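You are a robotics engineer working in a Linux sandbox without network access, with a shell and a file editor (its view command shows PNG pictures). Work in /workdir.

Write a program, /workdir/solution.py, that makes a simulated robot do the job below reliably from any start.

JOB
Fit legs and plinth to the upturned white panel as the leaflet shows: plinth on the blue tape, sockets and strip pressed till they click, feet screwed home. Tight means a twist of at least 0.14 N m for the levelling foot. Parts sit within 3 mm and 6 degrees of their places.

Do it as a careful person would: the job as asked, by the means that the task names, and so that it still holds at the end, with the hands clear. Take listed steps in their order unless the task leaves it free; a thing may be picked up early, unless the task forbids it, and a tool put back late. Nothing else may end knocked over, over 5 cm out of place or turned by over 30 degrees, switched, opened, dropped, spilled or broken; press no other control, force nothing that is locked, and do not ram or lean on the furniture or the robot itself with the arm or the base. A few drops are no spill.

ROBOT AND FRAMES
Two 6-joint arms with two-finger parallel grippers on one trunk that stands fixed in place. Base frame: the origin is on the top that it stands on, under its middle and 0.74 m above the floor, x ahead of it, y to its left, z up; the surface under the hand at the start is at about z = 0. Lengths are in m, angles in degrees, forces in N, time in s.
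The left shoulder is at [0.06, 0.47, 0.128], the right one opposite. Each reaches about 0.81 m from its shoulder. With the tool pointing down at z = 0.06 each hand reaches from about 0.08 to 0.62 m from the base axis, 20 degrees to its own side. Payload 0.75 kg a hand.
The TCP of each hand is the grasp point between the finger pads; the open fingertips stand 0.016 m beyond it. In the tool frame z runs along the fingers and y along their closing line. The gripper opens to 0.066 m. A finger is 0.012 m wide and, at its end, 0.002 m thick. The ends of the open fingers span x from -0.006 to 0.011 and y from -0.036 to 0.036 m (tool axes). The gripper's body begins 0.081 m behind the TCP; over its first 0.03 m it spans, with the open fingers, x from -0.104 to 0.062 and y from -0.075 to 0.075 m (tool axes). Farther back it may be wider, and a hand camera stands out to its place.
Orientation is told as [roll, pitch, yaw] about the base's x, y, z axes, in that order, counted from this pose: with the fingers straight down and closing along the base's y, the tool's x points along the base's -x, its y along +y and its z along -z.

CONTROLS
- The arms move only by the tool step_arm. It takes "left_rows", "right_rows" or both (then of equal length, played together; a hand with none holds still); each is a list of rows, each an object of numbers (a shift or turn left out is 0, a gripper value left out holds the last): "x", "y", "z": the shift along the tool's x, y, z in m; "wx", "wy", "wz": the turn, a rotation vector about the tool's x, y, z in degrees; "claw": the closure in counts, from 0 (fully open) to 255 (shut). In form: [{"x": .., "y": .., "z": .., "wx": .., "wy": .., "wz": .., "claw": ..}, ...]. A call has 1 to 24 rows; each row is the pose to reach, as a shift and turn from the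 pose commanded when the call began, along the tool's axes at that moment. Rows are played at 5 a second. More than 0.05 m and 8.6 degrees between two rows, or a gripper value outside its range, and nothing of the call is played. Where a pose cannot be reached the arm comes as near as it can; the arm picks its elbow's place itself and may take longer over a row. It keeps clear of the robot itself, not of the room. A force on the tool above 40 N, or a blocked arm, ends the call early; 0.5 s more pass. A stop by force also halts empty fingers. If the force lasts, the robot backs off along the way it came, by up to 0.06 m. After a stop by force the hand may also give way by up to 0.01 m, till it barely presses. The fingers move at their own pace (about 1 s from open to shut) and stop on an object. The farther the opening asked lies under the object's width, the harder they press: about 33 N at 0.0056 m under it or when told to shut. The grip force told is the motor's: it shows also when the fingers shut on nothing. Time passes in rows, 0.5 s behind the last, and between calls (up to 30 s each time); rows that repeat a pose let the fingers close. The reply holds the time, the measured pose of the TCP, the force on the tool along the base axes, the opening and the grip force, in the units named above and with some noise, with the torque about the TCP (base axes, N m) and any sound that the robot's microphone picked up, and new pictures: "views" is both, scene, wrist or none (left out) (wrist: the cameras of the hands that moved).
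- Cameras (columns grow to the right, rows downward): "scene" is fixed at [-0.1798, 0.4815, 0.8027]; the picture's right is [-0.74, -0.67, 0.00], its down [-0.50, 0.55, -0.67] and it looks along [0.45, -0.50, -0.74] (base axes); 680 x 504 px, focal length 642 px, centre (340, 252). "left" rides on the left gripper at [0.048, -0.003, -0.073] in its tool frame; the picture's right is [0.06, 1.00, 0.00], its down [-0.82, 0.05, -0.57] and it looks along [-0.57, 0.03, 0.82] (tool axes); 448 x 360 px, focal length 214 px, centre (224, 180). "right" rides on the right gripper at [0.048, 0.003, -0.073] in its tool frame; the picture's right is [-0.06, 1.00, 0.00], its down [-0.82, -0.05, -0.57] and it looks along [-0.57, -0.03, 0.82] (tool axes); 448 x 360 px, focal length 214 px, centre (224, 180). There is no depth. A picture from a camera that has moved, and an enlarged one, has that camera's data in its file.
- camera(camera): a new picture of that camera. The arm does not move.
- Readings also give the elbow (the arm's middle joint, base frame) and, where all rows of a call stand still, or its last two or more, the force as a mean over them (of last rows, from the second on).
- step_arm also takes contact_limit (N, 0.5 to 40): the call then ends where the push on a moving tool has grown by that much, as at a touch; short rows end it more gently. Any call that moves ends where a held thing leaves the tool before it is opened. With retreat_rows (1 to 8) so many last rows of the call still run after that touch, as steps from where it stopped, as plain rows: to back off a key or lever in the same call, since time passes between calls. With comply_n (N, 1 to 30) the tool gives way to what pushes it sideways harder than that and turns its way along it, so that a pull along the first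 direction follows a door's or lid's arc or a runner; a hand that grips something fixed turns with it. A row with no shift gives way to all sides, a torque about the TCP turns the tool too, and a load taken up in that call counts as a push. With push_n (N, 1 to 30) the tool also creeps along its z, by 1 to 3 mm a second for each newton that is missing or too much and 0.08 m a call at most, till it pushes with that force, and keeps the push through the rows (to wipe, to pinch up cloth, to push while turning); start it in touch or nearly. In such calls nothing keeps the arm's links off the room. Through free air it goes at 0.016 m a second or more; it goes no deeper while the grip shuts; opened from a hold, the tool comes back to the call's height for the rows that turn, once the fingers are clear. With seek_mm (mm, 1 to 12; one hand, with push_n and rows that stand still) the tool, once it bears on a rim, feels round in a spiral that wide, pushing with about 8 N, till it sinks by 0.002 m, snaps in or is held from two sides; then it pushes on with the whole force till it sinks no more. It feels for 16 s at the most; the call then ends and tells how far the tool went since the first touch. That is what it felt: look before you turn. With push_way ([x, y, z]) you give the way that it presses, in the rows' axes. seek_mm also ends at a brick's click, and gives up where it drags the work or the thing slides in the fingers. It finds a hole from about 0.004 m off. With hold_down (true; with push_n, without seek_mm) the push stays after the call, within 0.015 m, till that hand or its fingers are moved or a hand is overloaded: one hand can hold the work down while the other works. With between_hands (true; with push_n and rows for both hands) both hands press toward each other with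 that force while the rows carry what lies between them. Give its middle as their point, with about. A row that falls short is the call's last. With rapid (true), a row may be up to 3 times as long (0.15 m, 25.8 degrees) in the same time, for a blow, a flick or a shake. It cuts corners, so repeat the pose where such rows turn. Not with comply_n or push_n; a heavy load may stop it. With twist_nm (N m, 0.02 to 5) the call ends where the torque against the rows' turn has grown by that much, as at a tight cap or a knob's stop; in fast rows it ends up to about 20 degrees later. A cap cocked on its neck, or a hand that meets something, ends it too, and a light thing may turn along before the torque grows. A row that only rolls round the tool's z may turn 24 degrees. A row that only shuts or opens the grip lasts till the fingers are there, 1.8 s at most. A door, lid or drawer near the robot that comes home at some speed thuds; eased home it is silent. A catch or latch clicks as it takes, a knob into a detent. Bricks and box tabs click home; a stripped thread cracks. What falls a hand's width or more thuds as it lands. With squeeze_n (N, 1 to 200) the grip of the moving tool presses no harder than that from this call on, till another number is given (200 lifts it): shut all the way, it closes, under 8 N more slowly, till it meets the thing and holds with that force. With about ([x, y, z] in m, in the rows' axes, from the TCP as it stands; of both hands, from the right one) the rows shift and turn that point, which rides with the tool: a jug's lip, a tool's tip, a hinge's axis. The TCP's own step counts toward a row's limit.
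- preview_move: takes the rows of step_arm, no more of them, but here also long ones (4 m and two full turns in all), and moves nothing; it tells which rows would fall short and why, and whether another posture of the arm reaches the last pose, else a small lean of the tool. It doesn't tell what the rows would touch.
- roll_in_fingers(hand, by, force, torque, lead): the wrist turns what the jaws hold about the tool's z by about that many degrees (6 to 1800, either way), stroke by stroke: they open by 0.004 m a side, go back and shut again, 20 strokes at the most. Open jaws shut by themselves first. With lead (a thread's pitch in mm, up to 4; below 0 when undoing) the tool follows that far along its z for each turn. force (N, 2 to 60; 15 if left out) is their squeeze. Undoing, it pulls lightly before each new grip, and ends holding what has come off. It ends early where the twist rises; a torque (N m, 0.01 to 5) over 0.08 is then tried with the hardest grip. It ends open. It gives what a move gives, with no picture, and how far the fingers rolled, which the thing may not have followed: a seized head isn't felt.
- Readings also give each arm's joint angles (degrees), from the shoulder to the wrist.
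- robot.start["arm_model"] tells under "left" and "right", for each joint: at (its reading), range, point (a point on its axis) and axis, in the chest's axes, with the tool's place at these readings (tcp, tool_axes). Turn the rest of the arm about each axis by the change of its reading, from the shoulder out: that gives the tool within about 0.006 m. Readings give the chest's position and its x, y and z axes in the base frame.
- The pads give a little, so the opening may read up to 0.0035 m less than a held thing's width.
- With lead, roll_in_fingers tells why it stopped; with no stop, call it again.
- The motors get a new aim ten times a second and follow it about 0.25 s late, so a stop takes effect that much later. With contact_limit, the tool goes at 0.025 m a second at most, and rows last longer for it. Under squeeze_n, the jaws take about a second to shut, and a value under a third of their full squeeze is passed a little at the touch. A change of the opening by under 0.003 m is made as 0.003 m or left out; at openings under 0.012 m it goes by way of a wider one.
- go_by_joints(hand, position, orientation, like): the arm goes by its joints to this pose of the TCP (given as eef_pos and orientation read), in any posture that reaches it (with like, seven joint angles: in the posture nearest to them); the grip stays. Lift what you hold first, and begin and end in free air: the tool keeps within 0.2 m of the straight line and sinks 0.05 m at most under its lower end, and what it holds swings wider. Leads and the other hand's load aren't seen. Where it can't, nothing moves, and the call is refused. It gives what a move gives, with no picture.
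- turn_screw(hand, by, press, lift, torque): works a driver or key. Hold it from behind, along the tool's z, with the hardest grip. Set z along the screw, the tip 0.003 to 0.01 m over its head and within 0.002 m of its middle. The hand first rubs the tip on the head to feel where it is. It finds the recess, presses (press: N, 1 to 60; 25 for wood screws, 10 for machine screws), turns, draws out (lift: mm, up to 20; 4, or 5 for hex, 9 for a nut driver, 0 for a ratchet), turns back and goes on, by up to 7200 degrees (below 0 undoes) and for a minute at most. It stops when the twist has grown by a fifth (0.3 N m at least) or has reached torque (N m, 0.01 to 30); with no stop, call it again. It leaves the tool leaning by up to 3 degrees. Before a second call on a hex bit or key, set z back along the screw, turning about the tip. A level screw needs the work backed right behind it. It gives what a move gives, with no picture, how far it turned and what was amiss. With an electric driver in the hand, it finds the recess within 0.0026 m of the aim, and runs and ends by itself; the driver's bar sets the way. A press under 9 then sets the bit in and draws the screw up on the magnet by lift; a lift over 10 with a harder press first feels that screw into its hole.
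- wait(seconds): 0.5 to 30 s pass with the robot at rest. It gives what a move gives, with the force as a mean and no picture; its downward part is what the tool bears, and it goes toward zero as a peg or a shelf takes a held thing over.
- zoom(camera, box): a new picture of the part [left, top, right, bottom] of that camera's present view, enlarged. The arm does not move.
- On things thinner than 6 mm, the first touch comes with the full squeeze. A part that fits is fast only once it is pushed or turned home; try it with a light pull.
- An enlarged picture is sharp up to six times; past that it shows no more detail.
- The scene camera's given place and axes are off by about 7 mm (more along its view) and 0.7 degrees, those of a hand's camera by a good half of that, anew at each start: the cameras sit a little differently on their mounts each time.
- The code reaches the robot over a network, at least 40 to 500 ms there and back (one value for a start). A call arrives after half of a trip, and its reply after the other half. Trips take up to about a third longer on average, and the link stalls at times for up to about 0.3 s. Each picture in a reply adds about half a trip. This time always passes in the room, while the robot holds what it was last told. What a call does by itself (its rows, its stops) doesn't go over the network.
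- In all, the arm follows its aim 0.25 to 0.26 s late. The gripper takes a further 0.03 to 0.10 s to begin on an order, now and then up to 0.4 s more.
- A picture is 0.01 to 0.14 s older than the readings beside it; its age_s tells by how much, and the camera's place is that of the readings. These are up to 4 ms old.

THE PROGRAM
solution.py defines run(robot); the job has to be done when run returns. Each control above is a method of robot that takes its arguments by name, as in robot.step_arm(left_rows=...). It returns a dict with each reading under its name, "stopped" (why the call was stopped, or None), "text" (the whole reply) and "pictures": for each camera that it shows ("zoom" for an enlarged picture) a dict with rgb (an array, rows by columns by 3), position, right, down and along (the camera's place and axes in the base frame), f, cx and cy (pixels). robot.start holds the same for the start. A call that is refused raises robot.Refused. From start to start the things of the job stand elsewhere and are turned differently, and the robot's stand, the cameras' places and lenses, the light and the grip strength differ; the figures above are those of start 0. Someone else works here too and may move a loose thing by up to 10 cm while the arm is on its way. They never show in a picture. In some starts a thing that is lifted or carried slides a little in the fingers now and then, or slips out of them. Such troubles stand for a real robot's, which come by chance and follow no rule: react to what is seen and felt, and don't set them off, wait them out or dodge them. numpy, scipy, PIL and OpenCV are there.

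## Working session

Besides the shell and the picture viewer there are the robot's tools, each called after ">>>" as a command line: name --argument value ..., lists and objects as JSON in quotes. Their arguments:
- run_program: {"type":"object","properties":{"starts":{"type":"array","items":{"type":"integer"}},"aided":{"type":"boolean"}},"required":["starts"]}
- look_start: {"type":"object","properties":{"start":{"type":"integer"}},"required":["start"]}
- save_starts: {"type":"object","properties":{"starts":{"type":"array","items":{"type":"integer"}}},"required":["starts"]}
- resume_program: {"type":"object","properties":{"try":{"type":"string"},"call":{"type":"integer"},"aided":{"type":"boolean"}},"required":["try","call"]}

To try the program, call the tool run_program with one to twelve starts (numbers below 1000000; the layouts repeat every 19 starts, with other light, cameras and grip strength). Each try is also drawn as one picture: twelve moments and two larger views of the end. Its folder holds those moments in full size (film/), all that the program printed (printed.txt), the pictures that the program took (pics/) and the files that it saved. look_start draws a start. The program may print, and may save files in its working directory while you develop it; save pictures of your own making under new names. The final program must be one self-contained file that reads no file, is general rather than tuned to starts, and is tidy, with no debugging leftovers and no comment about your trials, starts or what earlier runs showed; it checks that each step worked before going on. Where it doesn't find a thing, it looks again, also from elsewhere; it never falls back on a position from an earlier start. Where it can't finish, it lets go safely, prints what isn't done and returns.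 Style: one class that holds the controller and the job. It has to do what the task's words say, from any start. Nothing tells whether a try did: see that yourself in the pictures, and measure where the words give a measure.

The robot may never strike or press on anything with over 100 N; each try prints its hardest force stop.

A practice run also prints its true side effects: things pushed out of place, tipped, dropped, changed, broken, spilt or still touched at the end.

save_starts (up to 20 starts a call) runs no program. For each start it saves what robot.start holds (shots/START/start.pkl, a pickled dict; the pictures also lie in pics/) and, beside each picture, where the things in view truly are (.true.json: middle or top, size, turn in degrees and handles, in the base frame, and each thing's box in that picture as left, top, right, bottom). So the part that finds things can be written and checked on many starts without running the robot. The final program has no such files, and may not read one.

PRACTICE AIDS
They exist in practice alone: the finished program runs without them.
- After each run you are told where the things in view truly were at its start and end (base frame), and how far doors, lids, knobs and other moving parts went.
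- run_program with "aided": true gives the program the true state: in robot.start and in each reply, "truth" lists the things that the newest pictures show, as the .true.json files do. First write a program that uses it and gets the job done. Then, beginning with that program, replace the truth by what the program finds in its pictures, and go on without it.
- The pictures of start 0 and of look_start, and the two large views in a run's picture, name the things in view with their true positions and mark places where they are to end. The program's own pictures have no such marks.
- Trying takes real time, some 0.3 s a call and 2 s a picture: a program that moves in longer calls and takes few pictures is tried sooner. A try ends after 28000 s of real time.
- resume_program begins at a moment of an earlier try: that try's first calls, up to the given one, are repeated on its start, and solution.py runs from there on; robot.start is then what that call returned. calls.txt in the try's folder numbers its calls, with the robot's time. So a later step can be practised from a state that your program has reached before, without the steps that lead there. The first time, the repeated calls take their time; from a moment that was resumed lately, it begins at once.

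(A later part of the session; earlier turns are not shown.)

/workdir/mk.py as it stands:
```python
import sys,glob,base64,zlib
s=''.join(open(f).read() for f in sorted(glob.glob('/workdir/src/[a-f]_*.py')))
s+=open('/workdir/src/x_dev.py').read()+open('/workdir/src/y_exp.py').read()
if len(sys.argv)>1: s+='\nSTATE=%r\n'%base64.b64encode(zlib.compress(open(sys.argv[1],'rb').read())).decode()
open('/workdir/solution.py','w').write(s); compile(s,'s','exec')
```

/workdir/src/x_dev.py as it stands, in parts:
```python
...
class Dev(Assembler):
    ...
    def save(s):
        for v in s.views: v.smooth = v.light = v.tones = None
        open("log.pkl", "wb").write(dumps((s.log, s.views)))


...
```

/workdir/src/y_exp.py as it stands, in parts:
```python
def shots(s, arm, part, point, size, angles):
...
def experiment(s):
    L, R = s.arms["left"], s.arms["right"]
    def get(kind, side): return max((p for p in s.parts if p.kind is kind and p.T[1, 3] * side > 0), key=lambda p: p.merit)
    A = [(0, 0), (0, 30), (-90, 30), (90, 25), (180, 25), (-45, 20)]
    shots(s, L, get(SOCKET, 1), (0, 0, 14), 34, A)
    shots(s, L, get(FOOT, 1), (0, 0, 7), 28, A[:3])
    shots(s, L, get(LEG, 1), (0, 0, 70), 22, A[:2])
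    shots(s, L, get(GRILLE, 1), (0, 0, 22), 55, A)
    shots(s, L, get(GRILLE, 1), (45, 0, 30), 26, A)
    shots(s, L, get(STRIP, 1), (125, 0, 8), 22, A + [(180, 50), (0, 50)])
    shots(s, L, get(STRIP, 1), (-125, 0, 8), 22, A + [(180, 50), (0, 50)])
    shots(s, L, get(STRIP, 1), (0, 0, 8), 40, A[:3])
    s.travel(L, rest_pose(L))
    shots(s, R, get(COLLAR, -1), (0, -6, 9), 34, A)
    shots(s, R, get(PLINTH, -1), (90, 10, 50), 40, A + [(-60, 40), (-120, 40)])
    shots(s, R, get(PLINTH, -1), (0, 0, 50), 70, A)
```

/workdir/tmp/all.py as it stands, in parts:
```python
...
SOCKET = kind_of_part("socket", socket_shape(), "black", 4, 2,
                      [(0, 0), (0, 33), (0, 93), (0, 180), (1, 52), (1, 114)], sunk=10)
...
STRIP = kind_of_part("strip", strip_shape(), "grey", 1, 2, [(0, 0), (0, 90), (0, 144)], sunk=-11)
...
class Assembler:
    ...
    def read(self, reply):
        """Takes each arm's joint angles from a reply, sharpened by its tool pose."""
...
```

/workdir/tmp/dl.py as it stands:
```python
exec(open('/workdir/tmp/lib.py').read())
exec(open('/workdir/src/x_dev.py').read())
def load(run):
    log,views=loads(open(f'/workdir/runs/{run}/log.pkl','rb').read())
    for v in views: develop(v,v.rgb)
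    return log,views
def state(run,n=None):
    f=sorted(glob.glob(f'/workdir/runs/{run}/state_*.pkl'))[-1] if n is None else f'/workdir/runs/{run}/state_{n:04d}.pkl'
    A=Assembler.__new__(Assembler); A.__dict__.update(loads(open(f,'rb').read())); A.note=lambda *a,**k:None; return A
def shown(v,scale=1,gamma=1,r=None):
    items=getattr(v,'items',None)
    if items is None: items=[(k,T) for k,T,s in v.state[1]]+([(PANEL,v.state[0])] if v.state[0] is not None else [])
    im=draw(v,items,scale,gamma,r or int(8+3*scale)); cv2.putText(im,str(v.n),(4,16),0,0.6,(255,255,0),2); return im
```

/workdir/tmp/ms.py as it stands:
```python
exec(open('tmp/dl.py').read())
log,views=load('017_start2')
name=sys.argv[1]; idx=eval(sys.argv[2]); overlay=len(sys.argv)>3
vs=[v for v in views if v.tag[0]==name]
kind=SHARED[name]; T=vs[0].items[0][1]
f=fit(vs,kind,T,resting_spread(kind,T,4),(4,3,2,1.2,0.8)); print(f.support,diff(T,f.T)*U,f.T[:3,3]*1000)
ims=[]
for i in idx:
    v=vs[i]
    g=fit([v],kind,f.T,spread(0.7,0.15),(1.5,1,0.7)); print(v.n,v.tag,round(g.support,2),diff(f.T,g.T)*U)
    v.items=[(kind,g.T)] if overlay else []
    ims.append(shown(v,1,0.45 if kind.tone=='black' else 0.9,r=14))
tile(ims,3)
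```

View /workdir/tmp/b.png

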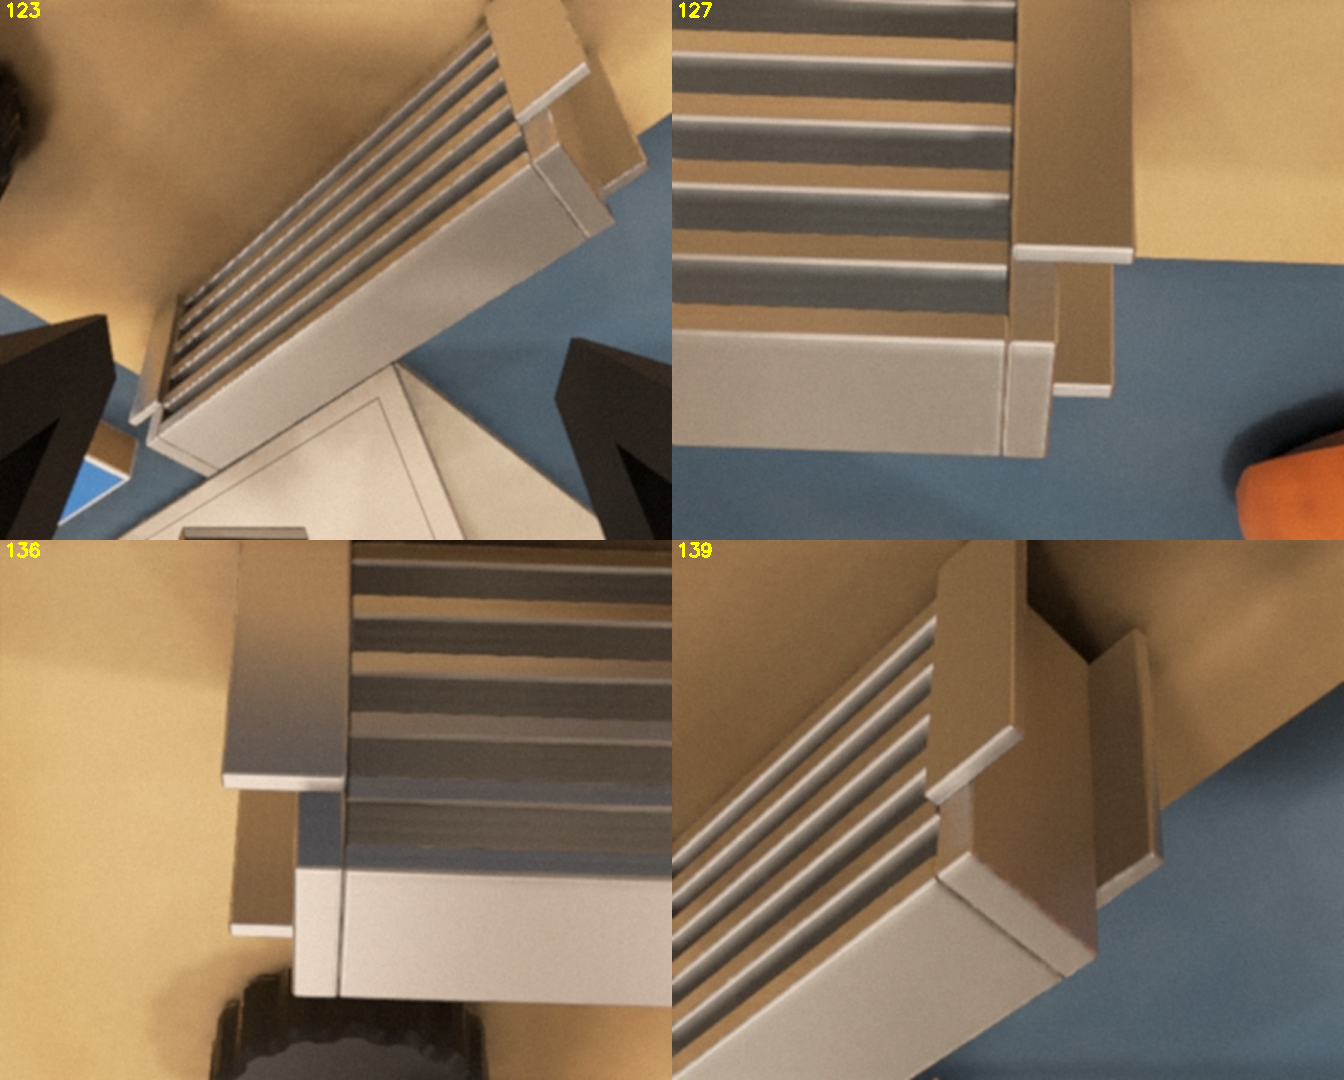

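View /workdir/tmp/a.png

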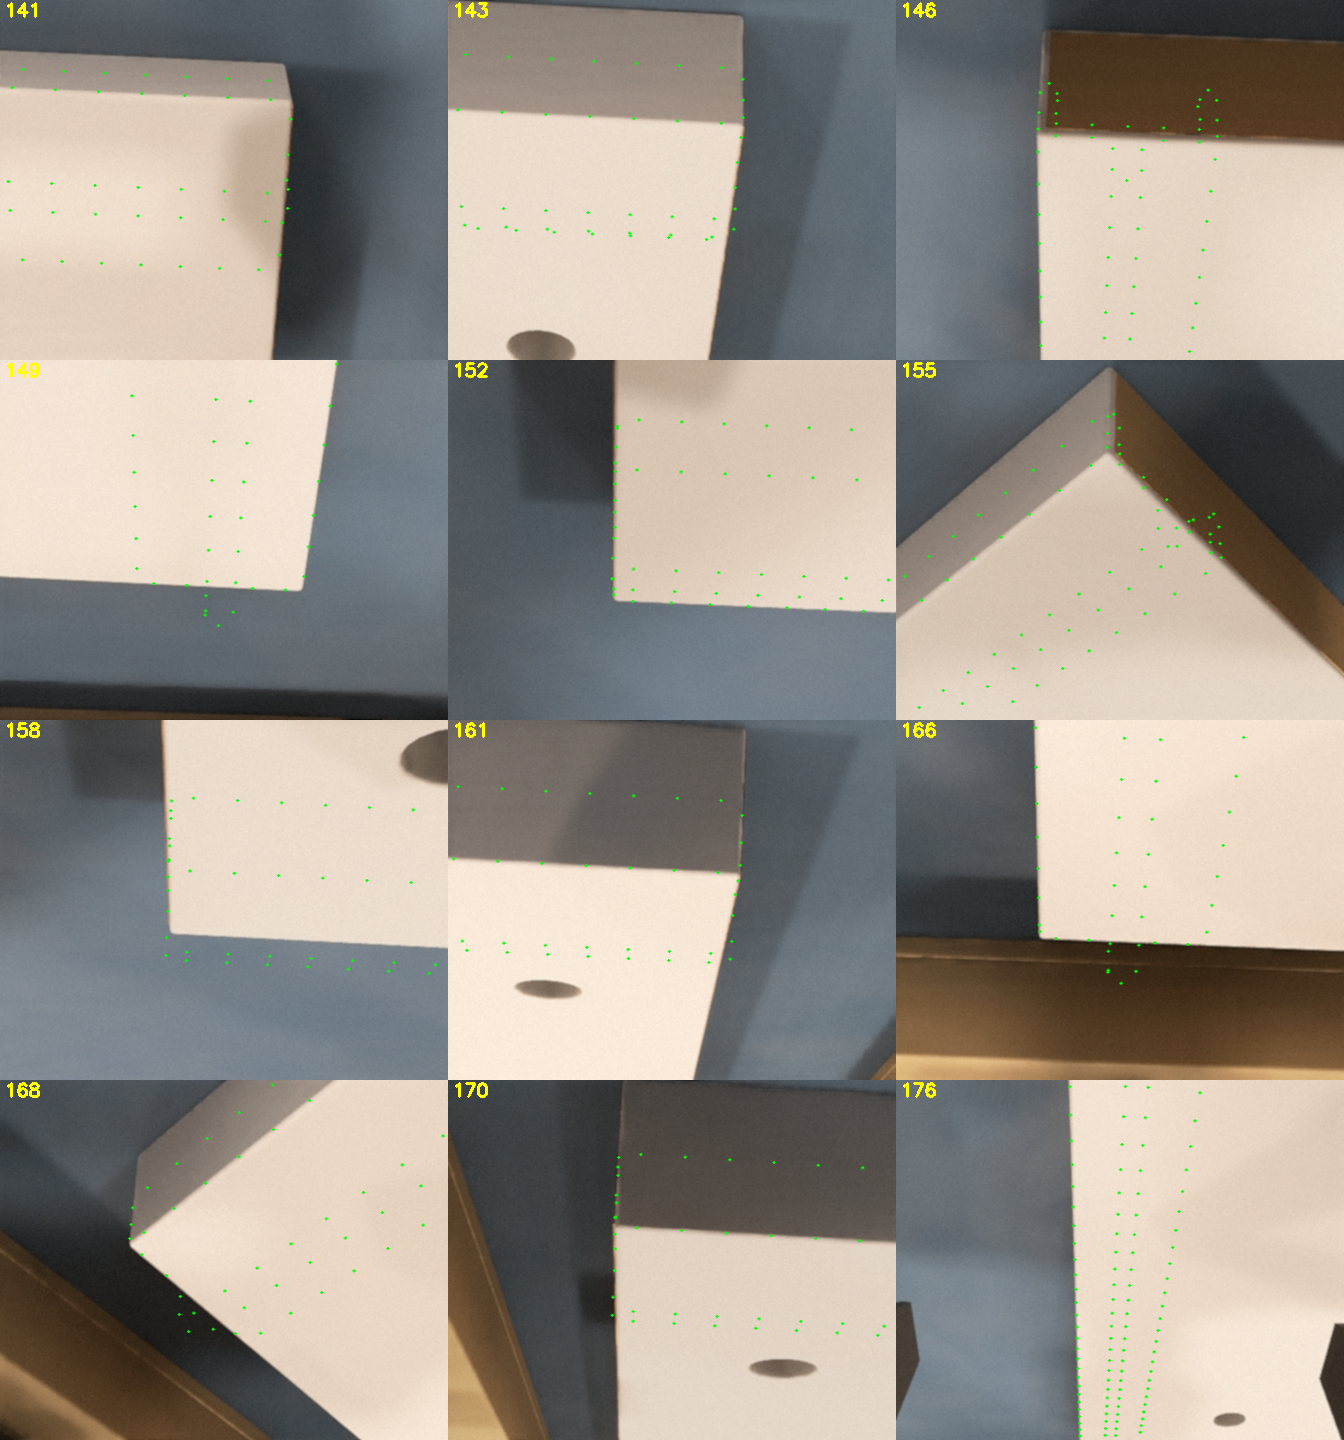

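```bash
cd /workdir && export OMP_NUM_THREADS=1 OPENBLAS_NUM_THREADS=1 && python3 - <<'E'
s=open('src/y_exp.py').read()
s=s[:s.index('    shots(s, L, get(SOCKET')]+'''    shots(s, L, get(STRIP, 1), (125, 0, 8), 22, A + [(180, 50), (0, 50)])
    shots(s, L, get(STRIP, 1), (-125, 0, 8), 22, A + [(180, 50), (0, 50)])
    shots(s, L, get(STRIP, 1), (0, 0, 8), 60, A[:4])
'''
open('src/y_exp.py','w').write(s)
E
python3 mk.py runs/016_start1/state_0082.pkl; python3 tmp/ms.py plinth '[0,1,2,4,6,7,8,10,13]' 1; cp tmp/a.png tmp/b.png; python3 tmp/ms.py foot 'range(3)' 1; cp tmp/a.png tmp/c.png;  python3 tmp/ms.py leg 'range(2)' 1; python3 -c "
from PIL import Image; import numpy as np
Image.fromarray(np.vstack([np.array(Image.open('tmp/%s.png'%n)) for n in 'ca'])).save('tmp/c.png')"
```

```text
0.8418501218078073 [-0.5 -0.3  0.6 -0.2  0.1 -0.1] [ 347.1 -356.2   22.2]
193 ('plinth', 0, 0, 0.06) 0.9 [ 0.4 -0.1 -0.4  0.   0.1  0.1]
195 ('plinth', 0, 30, 0.06) 0.92 [ 0.6 -0.  -0.3  0.   0.  -0. ]
198 ('plinth', -90, 30, 0.06) 0.95 [-0.  -0.4 -0.4  0.1 -0.  -0. ]
203 ('plinth', 180, 25, 0.06) 0.96 [-0.5  0.1 -0.4 -0.  -0.   0.1]
208 ('plinth', -60, 40, 0.08) 0.86 [ 0.2 -0.7 -0.2  0.  -0.  -0.1]
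210 ('plinth', -120, 40, 0.08) 0.94 [-0.1 -0.2 -0.5  0.  -0.1 -0.1]
213 ('plinth', 0, 0, 0.06) 0.92 [ 0.1 -0.  -0.3  0.  -0.  -0.1]
218 ('plinth', -90, 30, 0.06) 0.92 [ 0.1 -0.  -0.1  0.  -0.   0.1]
226 ('plinth', -45, 20, 0.08) 0.87 [ 0.1 -0.1 -0.2  0.1  0.1  0.1]
0.4900725914361853 [-0.6 -0.2  1.4  0.   0.  -1.5] [368.8 233.2  21.5]
101 ('foot', 0, 0, 0.06) 0.75 [ 0.2 -0.   0.  -0.  -0.   0. ]
103 ('foot', 0, 30, 0.08) 0.12 [-0.2  0.1 -0.1 -0.  -0.  -0. ]
106 ('foot', -90, 30, 0.08) 0.65 [ 0.  0.  0.  0.  0. -0.]
0.7769487700785558 [ 0.2 -0.6 -0.2 -0.   0.  -0.1] [297.1 315.   21.4]
108 ('leg', 0, 0, 0.06) 0.84 [ 0.   0.  -0.2 -0.   0.  -0. ]
110 ('leg', 0, 30, 0.06) 0.74 [ 0.1 -0.  -0.1 -0.   0.   0. ]
```

>>> resume_program --try "016_start1" --call 82 --aided true

```text
start 1: the program ran to its end; ended at 205 s after 46 calls; force stops 0; side effects: none; picture: runs/018_start1/film.png
truly, at the start (base frame, m): slim unit floor panel middle [0.309, -0.052, 0.009], turned -177.0 degrees; square leg middle [0.303, 0.183, 0.06], turned -91.0 degrees; square leg middle [0.302, -0.243, 0.06], turned -92.0 degrees; square leg middle [0.304, 0.267, 0.06], turned -91.0 degrees; square leg middle [0.298, -0.327, 0.06], turned -92.0 degrees; red plinth collar middle [0.445, -0.249, 0.031], turned -92.0 degrees; red plinth collar middle [0.442, -0.333, 0.031], turned -92.0 degrees; notched green plinth middle [0.329, -0.418, 0.066], turned -2.0 degrees; vent grille middle [0.448, 0.223, 0.045], turned -91.0 degrees; leg socket middle [0.192, 0.126, 0.018], turned 155.0 degrees; levelling foot middle [0.375, 0.129, 0.014], turned 160.0 degrees; leg socket middle [0.167, -0.244, 0.018], turned -110.0 degrees; levelling foot middle [0.372, -0.246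, 0.021], turned -92.0 degrees; leg socket middle [0.234, 0.268, 0.031], turned -91.0 degrees; levelling foot middle [0.374, 0.266, 0.021], turned -91.0 degrees; leg socket middle [0.228, -0.324, 0.031], turned -92.0 degrees
truly, at the end (base frame, m): slim unit floor panel middle [0.309, -0.052, 0.009], turned -177.0 degrees; square leg middle [0.303, 0.183, 0.06], turned -91.0 degrees; square leg middle [0.302, -0.243, 0.06], turned -92.0 degrees; square leg middle [0.304, 0.267, 0.06], turned -91.0 degrees; square leg middle [0.298, -0.327, 0.06], turned -92.0 degrees; red plinth collar middle [0.445, -0.249, 0.031], turned -92.0 degrees; red plinth collar middle [0.442, -0.333, 0.031], turned -92.0 degrees; notched green plinth middle [0.329, -0.418, 0.066], turned -2.0 degrees; vent grille middle [0.448, 0.223, 0.045], turned -91.0 degrees; levelling foot middle [0.375, 0.129, 0.014], turned 160.0 degrees; leg socket middle [0.167, -0.244, 0.018], turned -110.0 degrees; levelling foot middle [0.372, -0.246, 0.021], turned -92.0 degrees; leg socket middle [0.234, 0.268, 0.031], turned -91.0 degrees; levelling foot middle [0.374, 0.266, 0.021], turned -91.0 degrees; leg socket middle [0.228, -0.324, 0.031], turned -92.0 degrees; levelling foot middle [0.368, -0.33, 0.021], turned -92.0 degrees
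```

View /workdir/tmp/b.png

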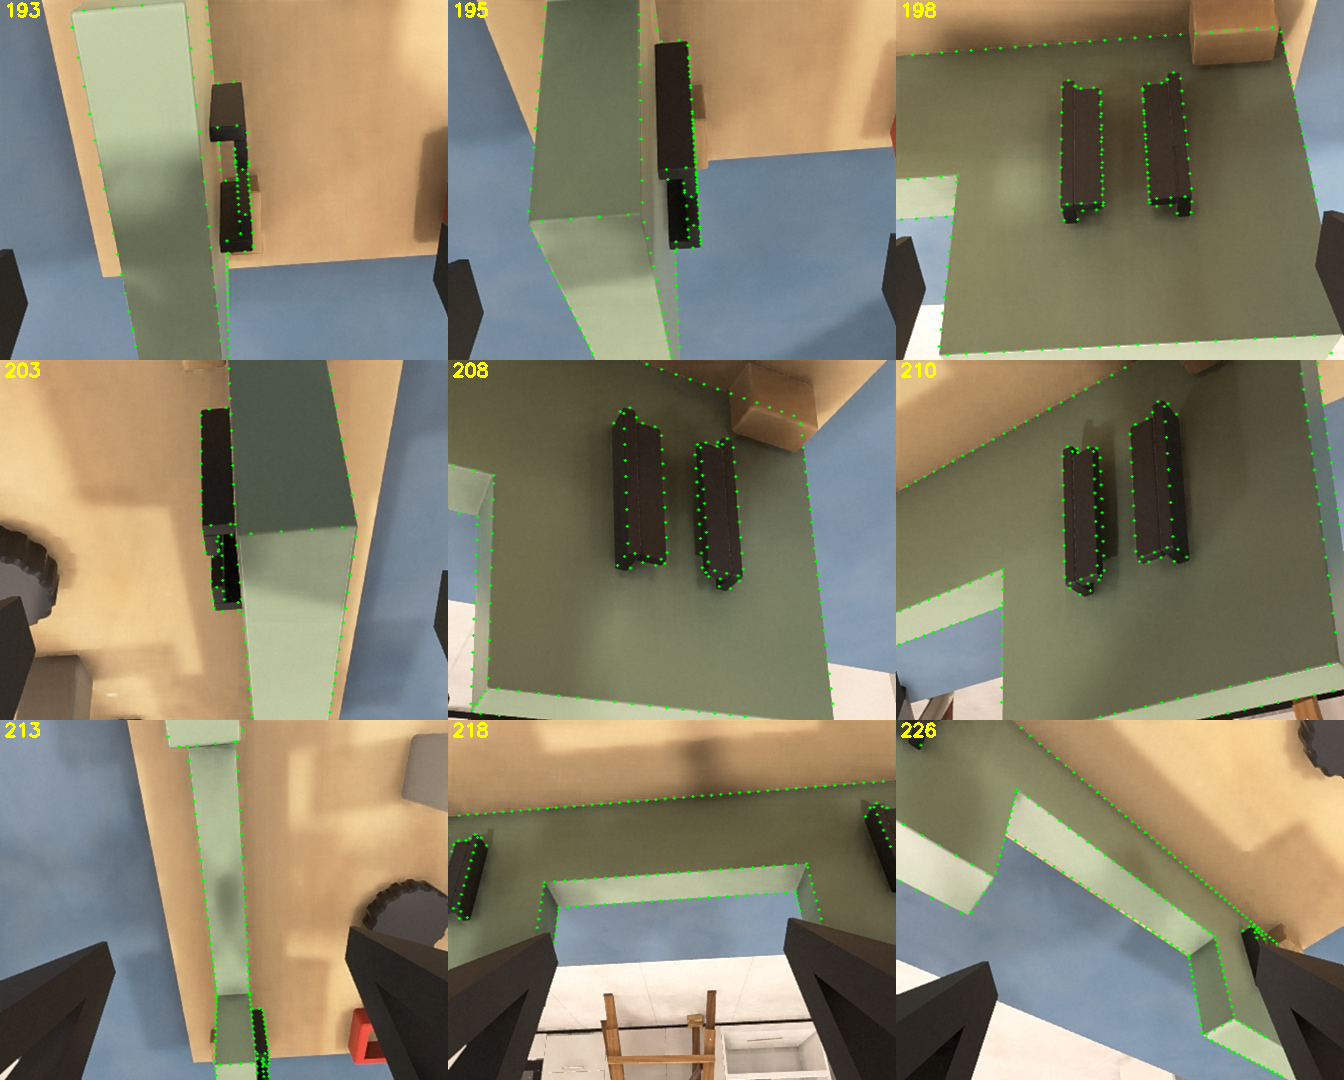

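View /workdir/tmp/c.png

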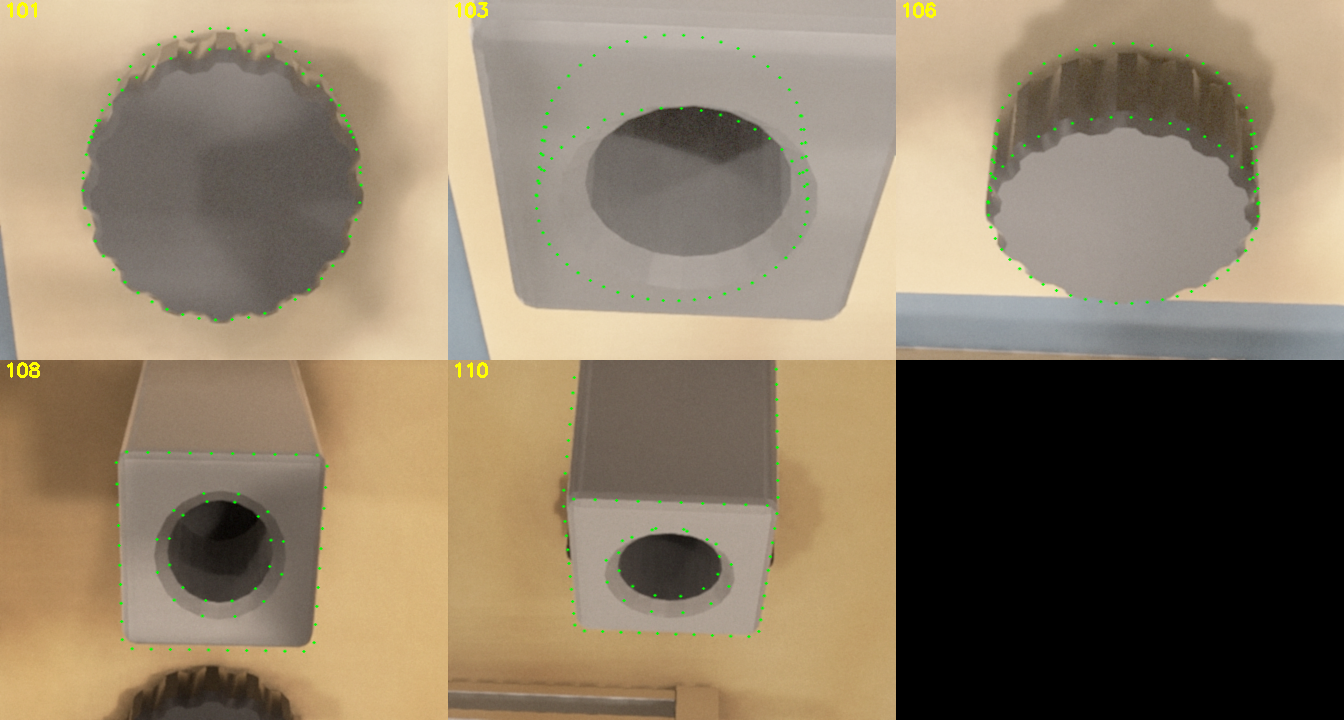

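```bash
cd /workdir && export OMP_NUM_THREADS=1 OPENBLAS_NUM_THREADS=1 && sed -i "s/load('017_start2')/load('018_start1' if sys.argv[1]=='strip' else '017_start2')/" tmp/ms.py && cut -c1-60 runs/018_start1/notes.txt && python3 tmp/ms.py strip 'range(12)' 1
```

```text
[84 94s] shot tag=('strip', 0, 0, 0.06) shape=(360, 448, 3) 
[87 100s] shot tag=('strip', -90, 30, 0.13) shape=(360, 448,
[90 109s] shot tag=('strip', 90, 25, 0.06) shape=(360, 448, 
[94 120s] shot tag=('strip', 180, 25, 0.06) shape=(360, 448,
[96 125s] shot tag=('strip', -45, 20, 0.1) shape=(360, 448, 
[99 135s] shot tag=('strip', 180, 50, 0.06) shape=(360, 448,
[102 142s] shot tag=('strip', 0, 0, 0.06) shape=(360, 448, 3
[104 145s] shot tag=('strip', 0, 30, 0.06) shape=(360, 448, 
[106 150s] shot tag=('strip', -90, 30, 0.06) shape=(360, 448
[109 158s] shot tag=('strip', 90, 25, 0.06) shape=(360, 448,
[112 168s] shot tag=('strip', 180, 25, 0.06) shape=(360, 448
[115 176s] shot tag=('strip', -45, 20, 0.06) shape=(360, 448
[118 183s] shot tag=('strip', 0, 50, 0.06) shape=(360, 448, 
[120 187s] shot tag=('strip', 0, 0, 0.06) shape=(360, 448, 3
[122 189s] shot tag=('strip', 0, 30, 0.06) shape=(360, 448, 
[125 196s] shot tag=('strip', -90, 30, 0.06) shape=(360, 448
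[128 205s] shot tag=('strip', 90, 25, 0.06) shape=(360, 448,
0.6645598880722146 [ 0.7 -0.2 -0.3 -0.1 -0.  -0. ] [338.1 363.9  33.5]
84 ('strip', 0, 0, 0.06) 0.86 [-0.1 -0.1  0.1 -0.  -0.  -0. ]
87 ('strip', -90, 30, 0.13) 0.56 [-0.  -0.1 -0.1  0.   0.  -0. ]
90 ('strip', 90, 25, 0.06) 0.59 [-0.1  0.   0.  -0.  -0.   0. ]
94 ('strip', 180, 25, 0.06) 0.82 [-0.1  0.1  0.  -0.  -0.   0. ]
96 ('strip', -45, 20, 0.1) 0.69 [-0.1 -0.  -0.   0.  -0.   0. ]
99 ('strip', 180, 50, 0.06) 0.74 [-0.  -0.1  0.3 -0.  -0.  -0. ]
102 ('strip', 0, 0, 0.06) 0.87 [-0.4 -0.   0.2  0.   0.   0. ]
104 ('strip', 0, 30, 0.06) 0.77 [-0.  -0.   0.2 -0.   0.   0. ]
106 ('strip', -90, 30, 0.06) 0.55 [ 0.4  0.1 -0.2  0.  -0.  -0. ]
109 ('strip', 90, 25, 0.06) 0.62 [ 0.   0.1 -0.  -0.  -0.  -0. ]
112 ('strip', 180, 25, 0.06) 0.86 [ 0.3 -0.1  0.2 -0.   0.   0. ]
115 ('strip', -45, 20, 0.06) 0.46 [ 0.3  0.1 -0.3  0.  -0.  -0. ]
```

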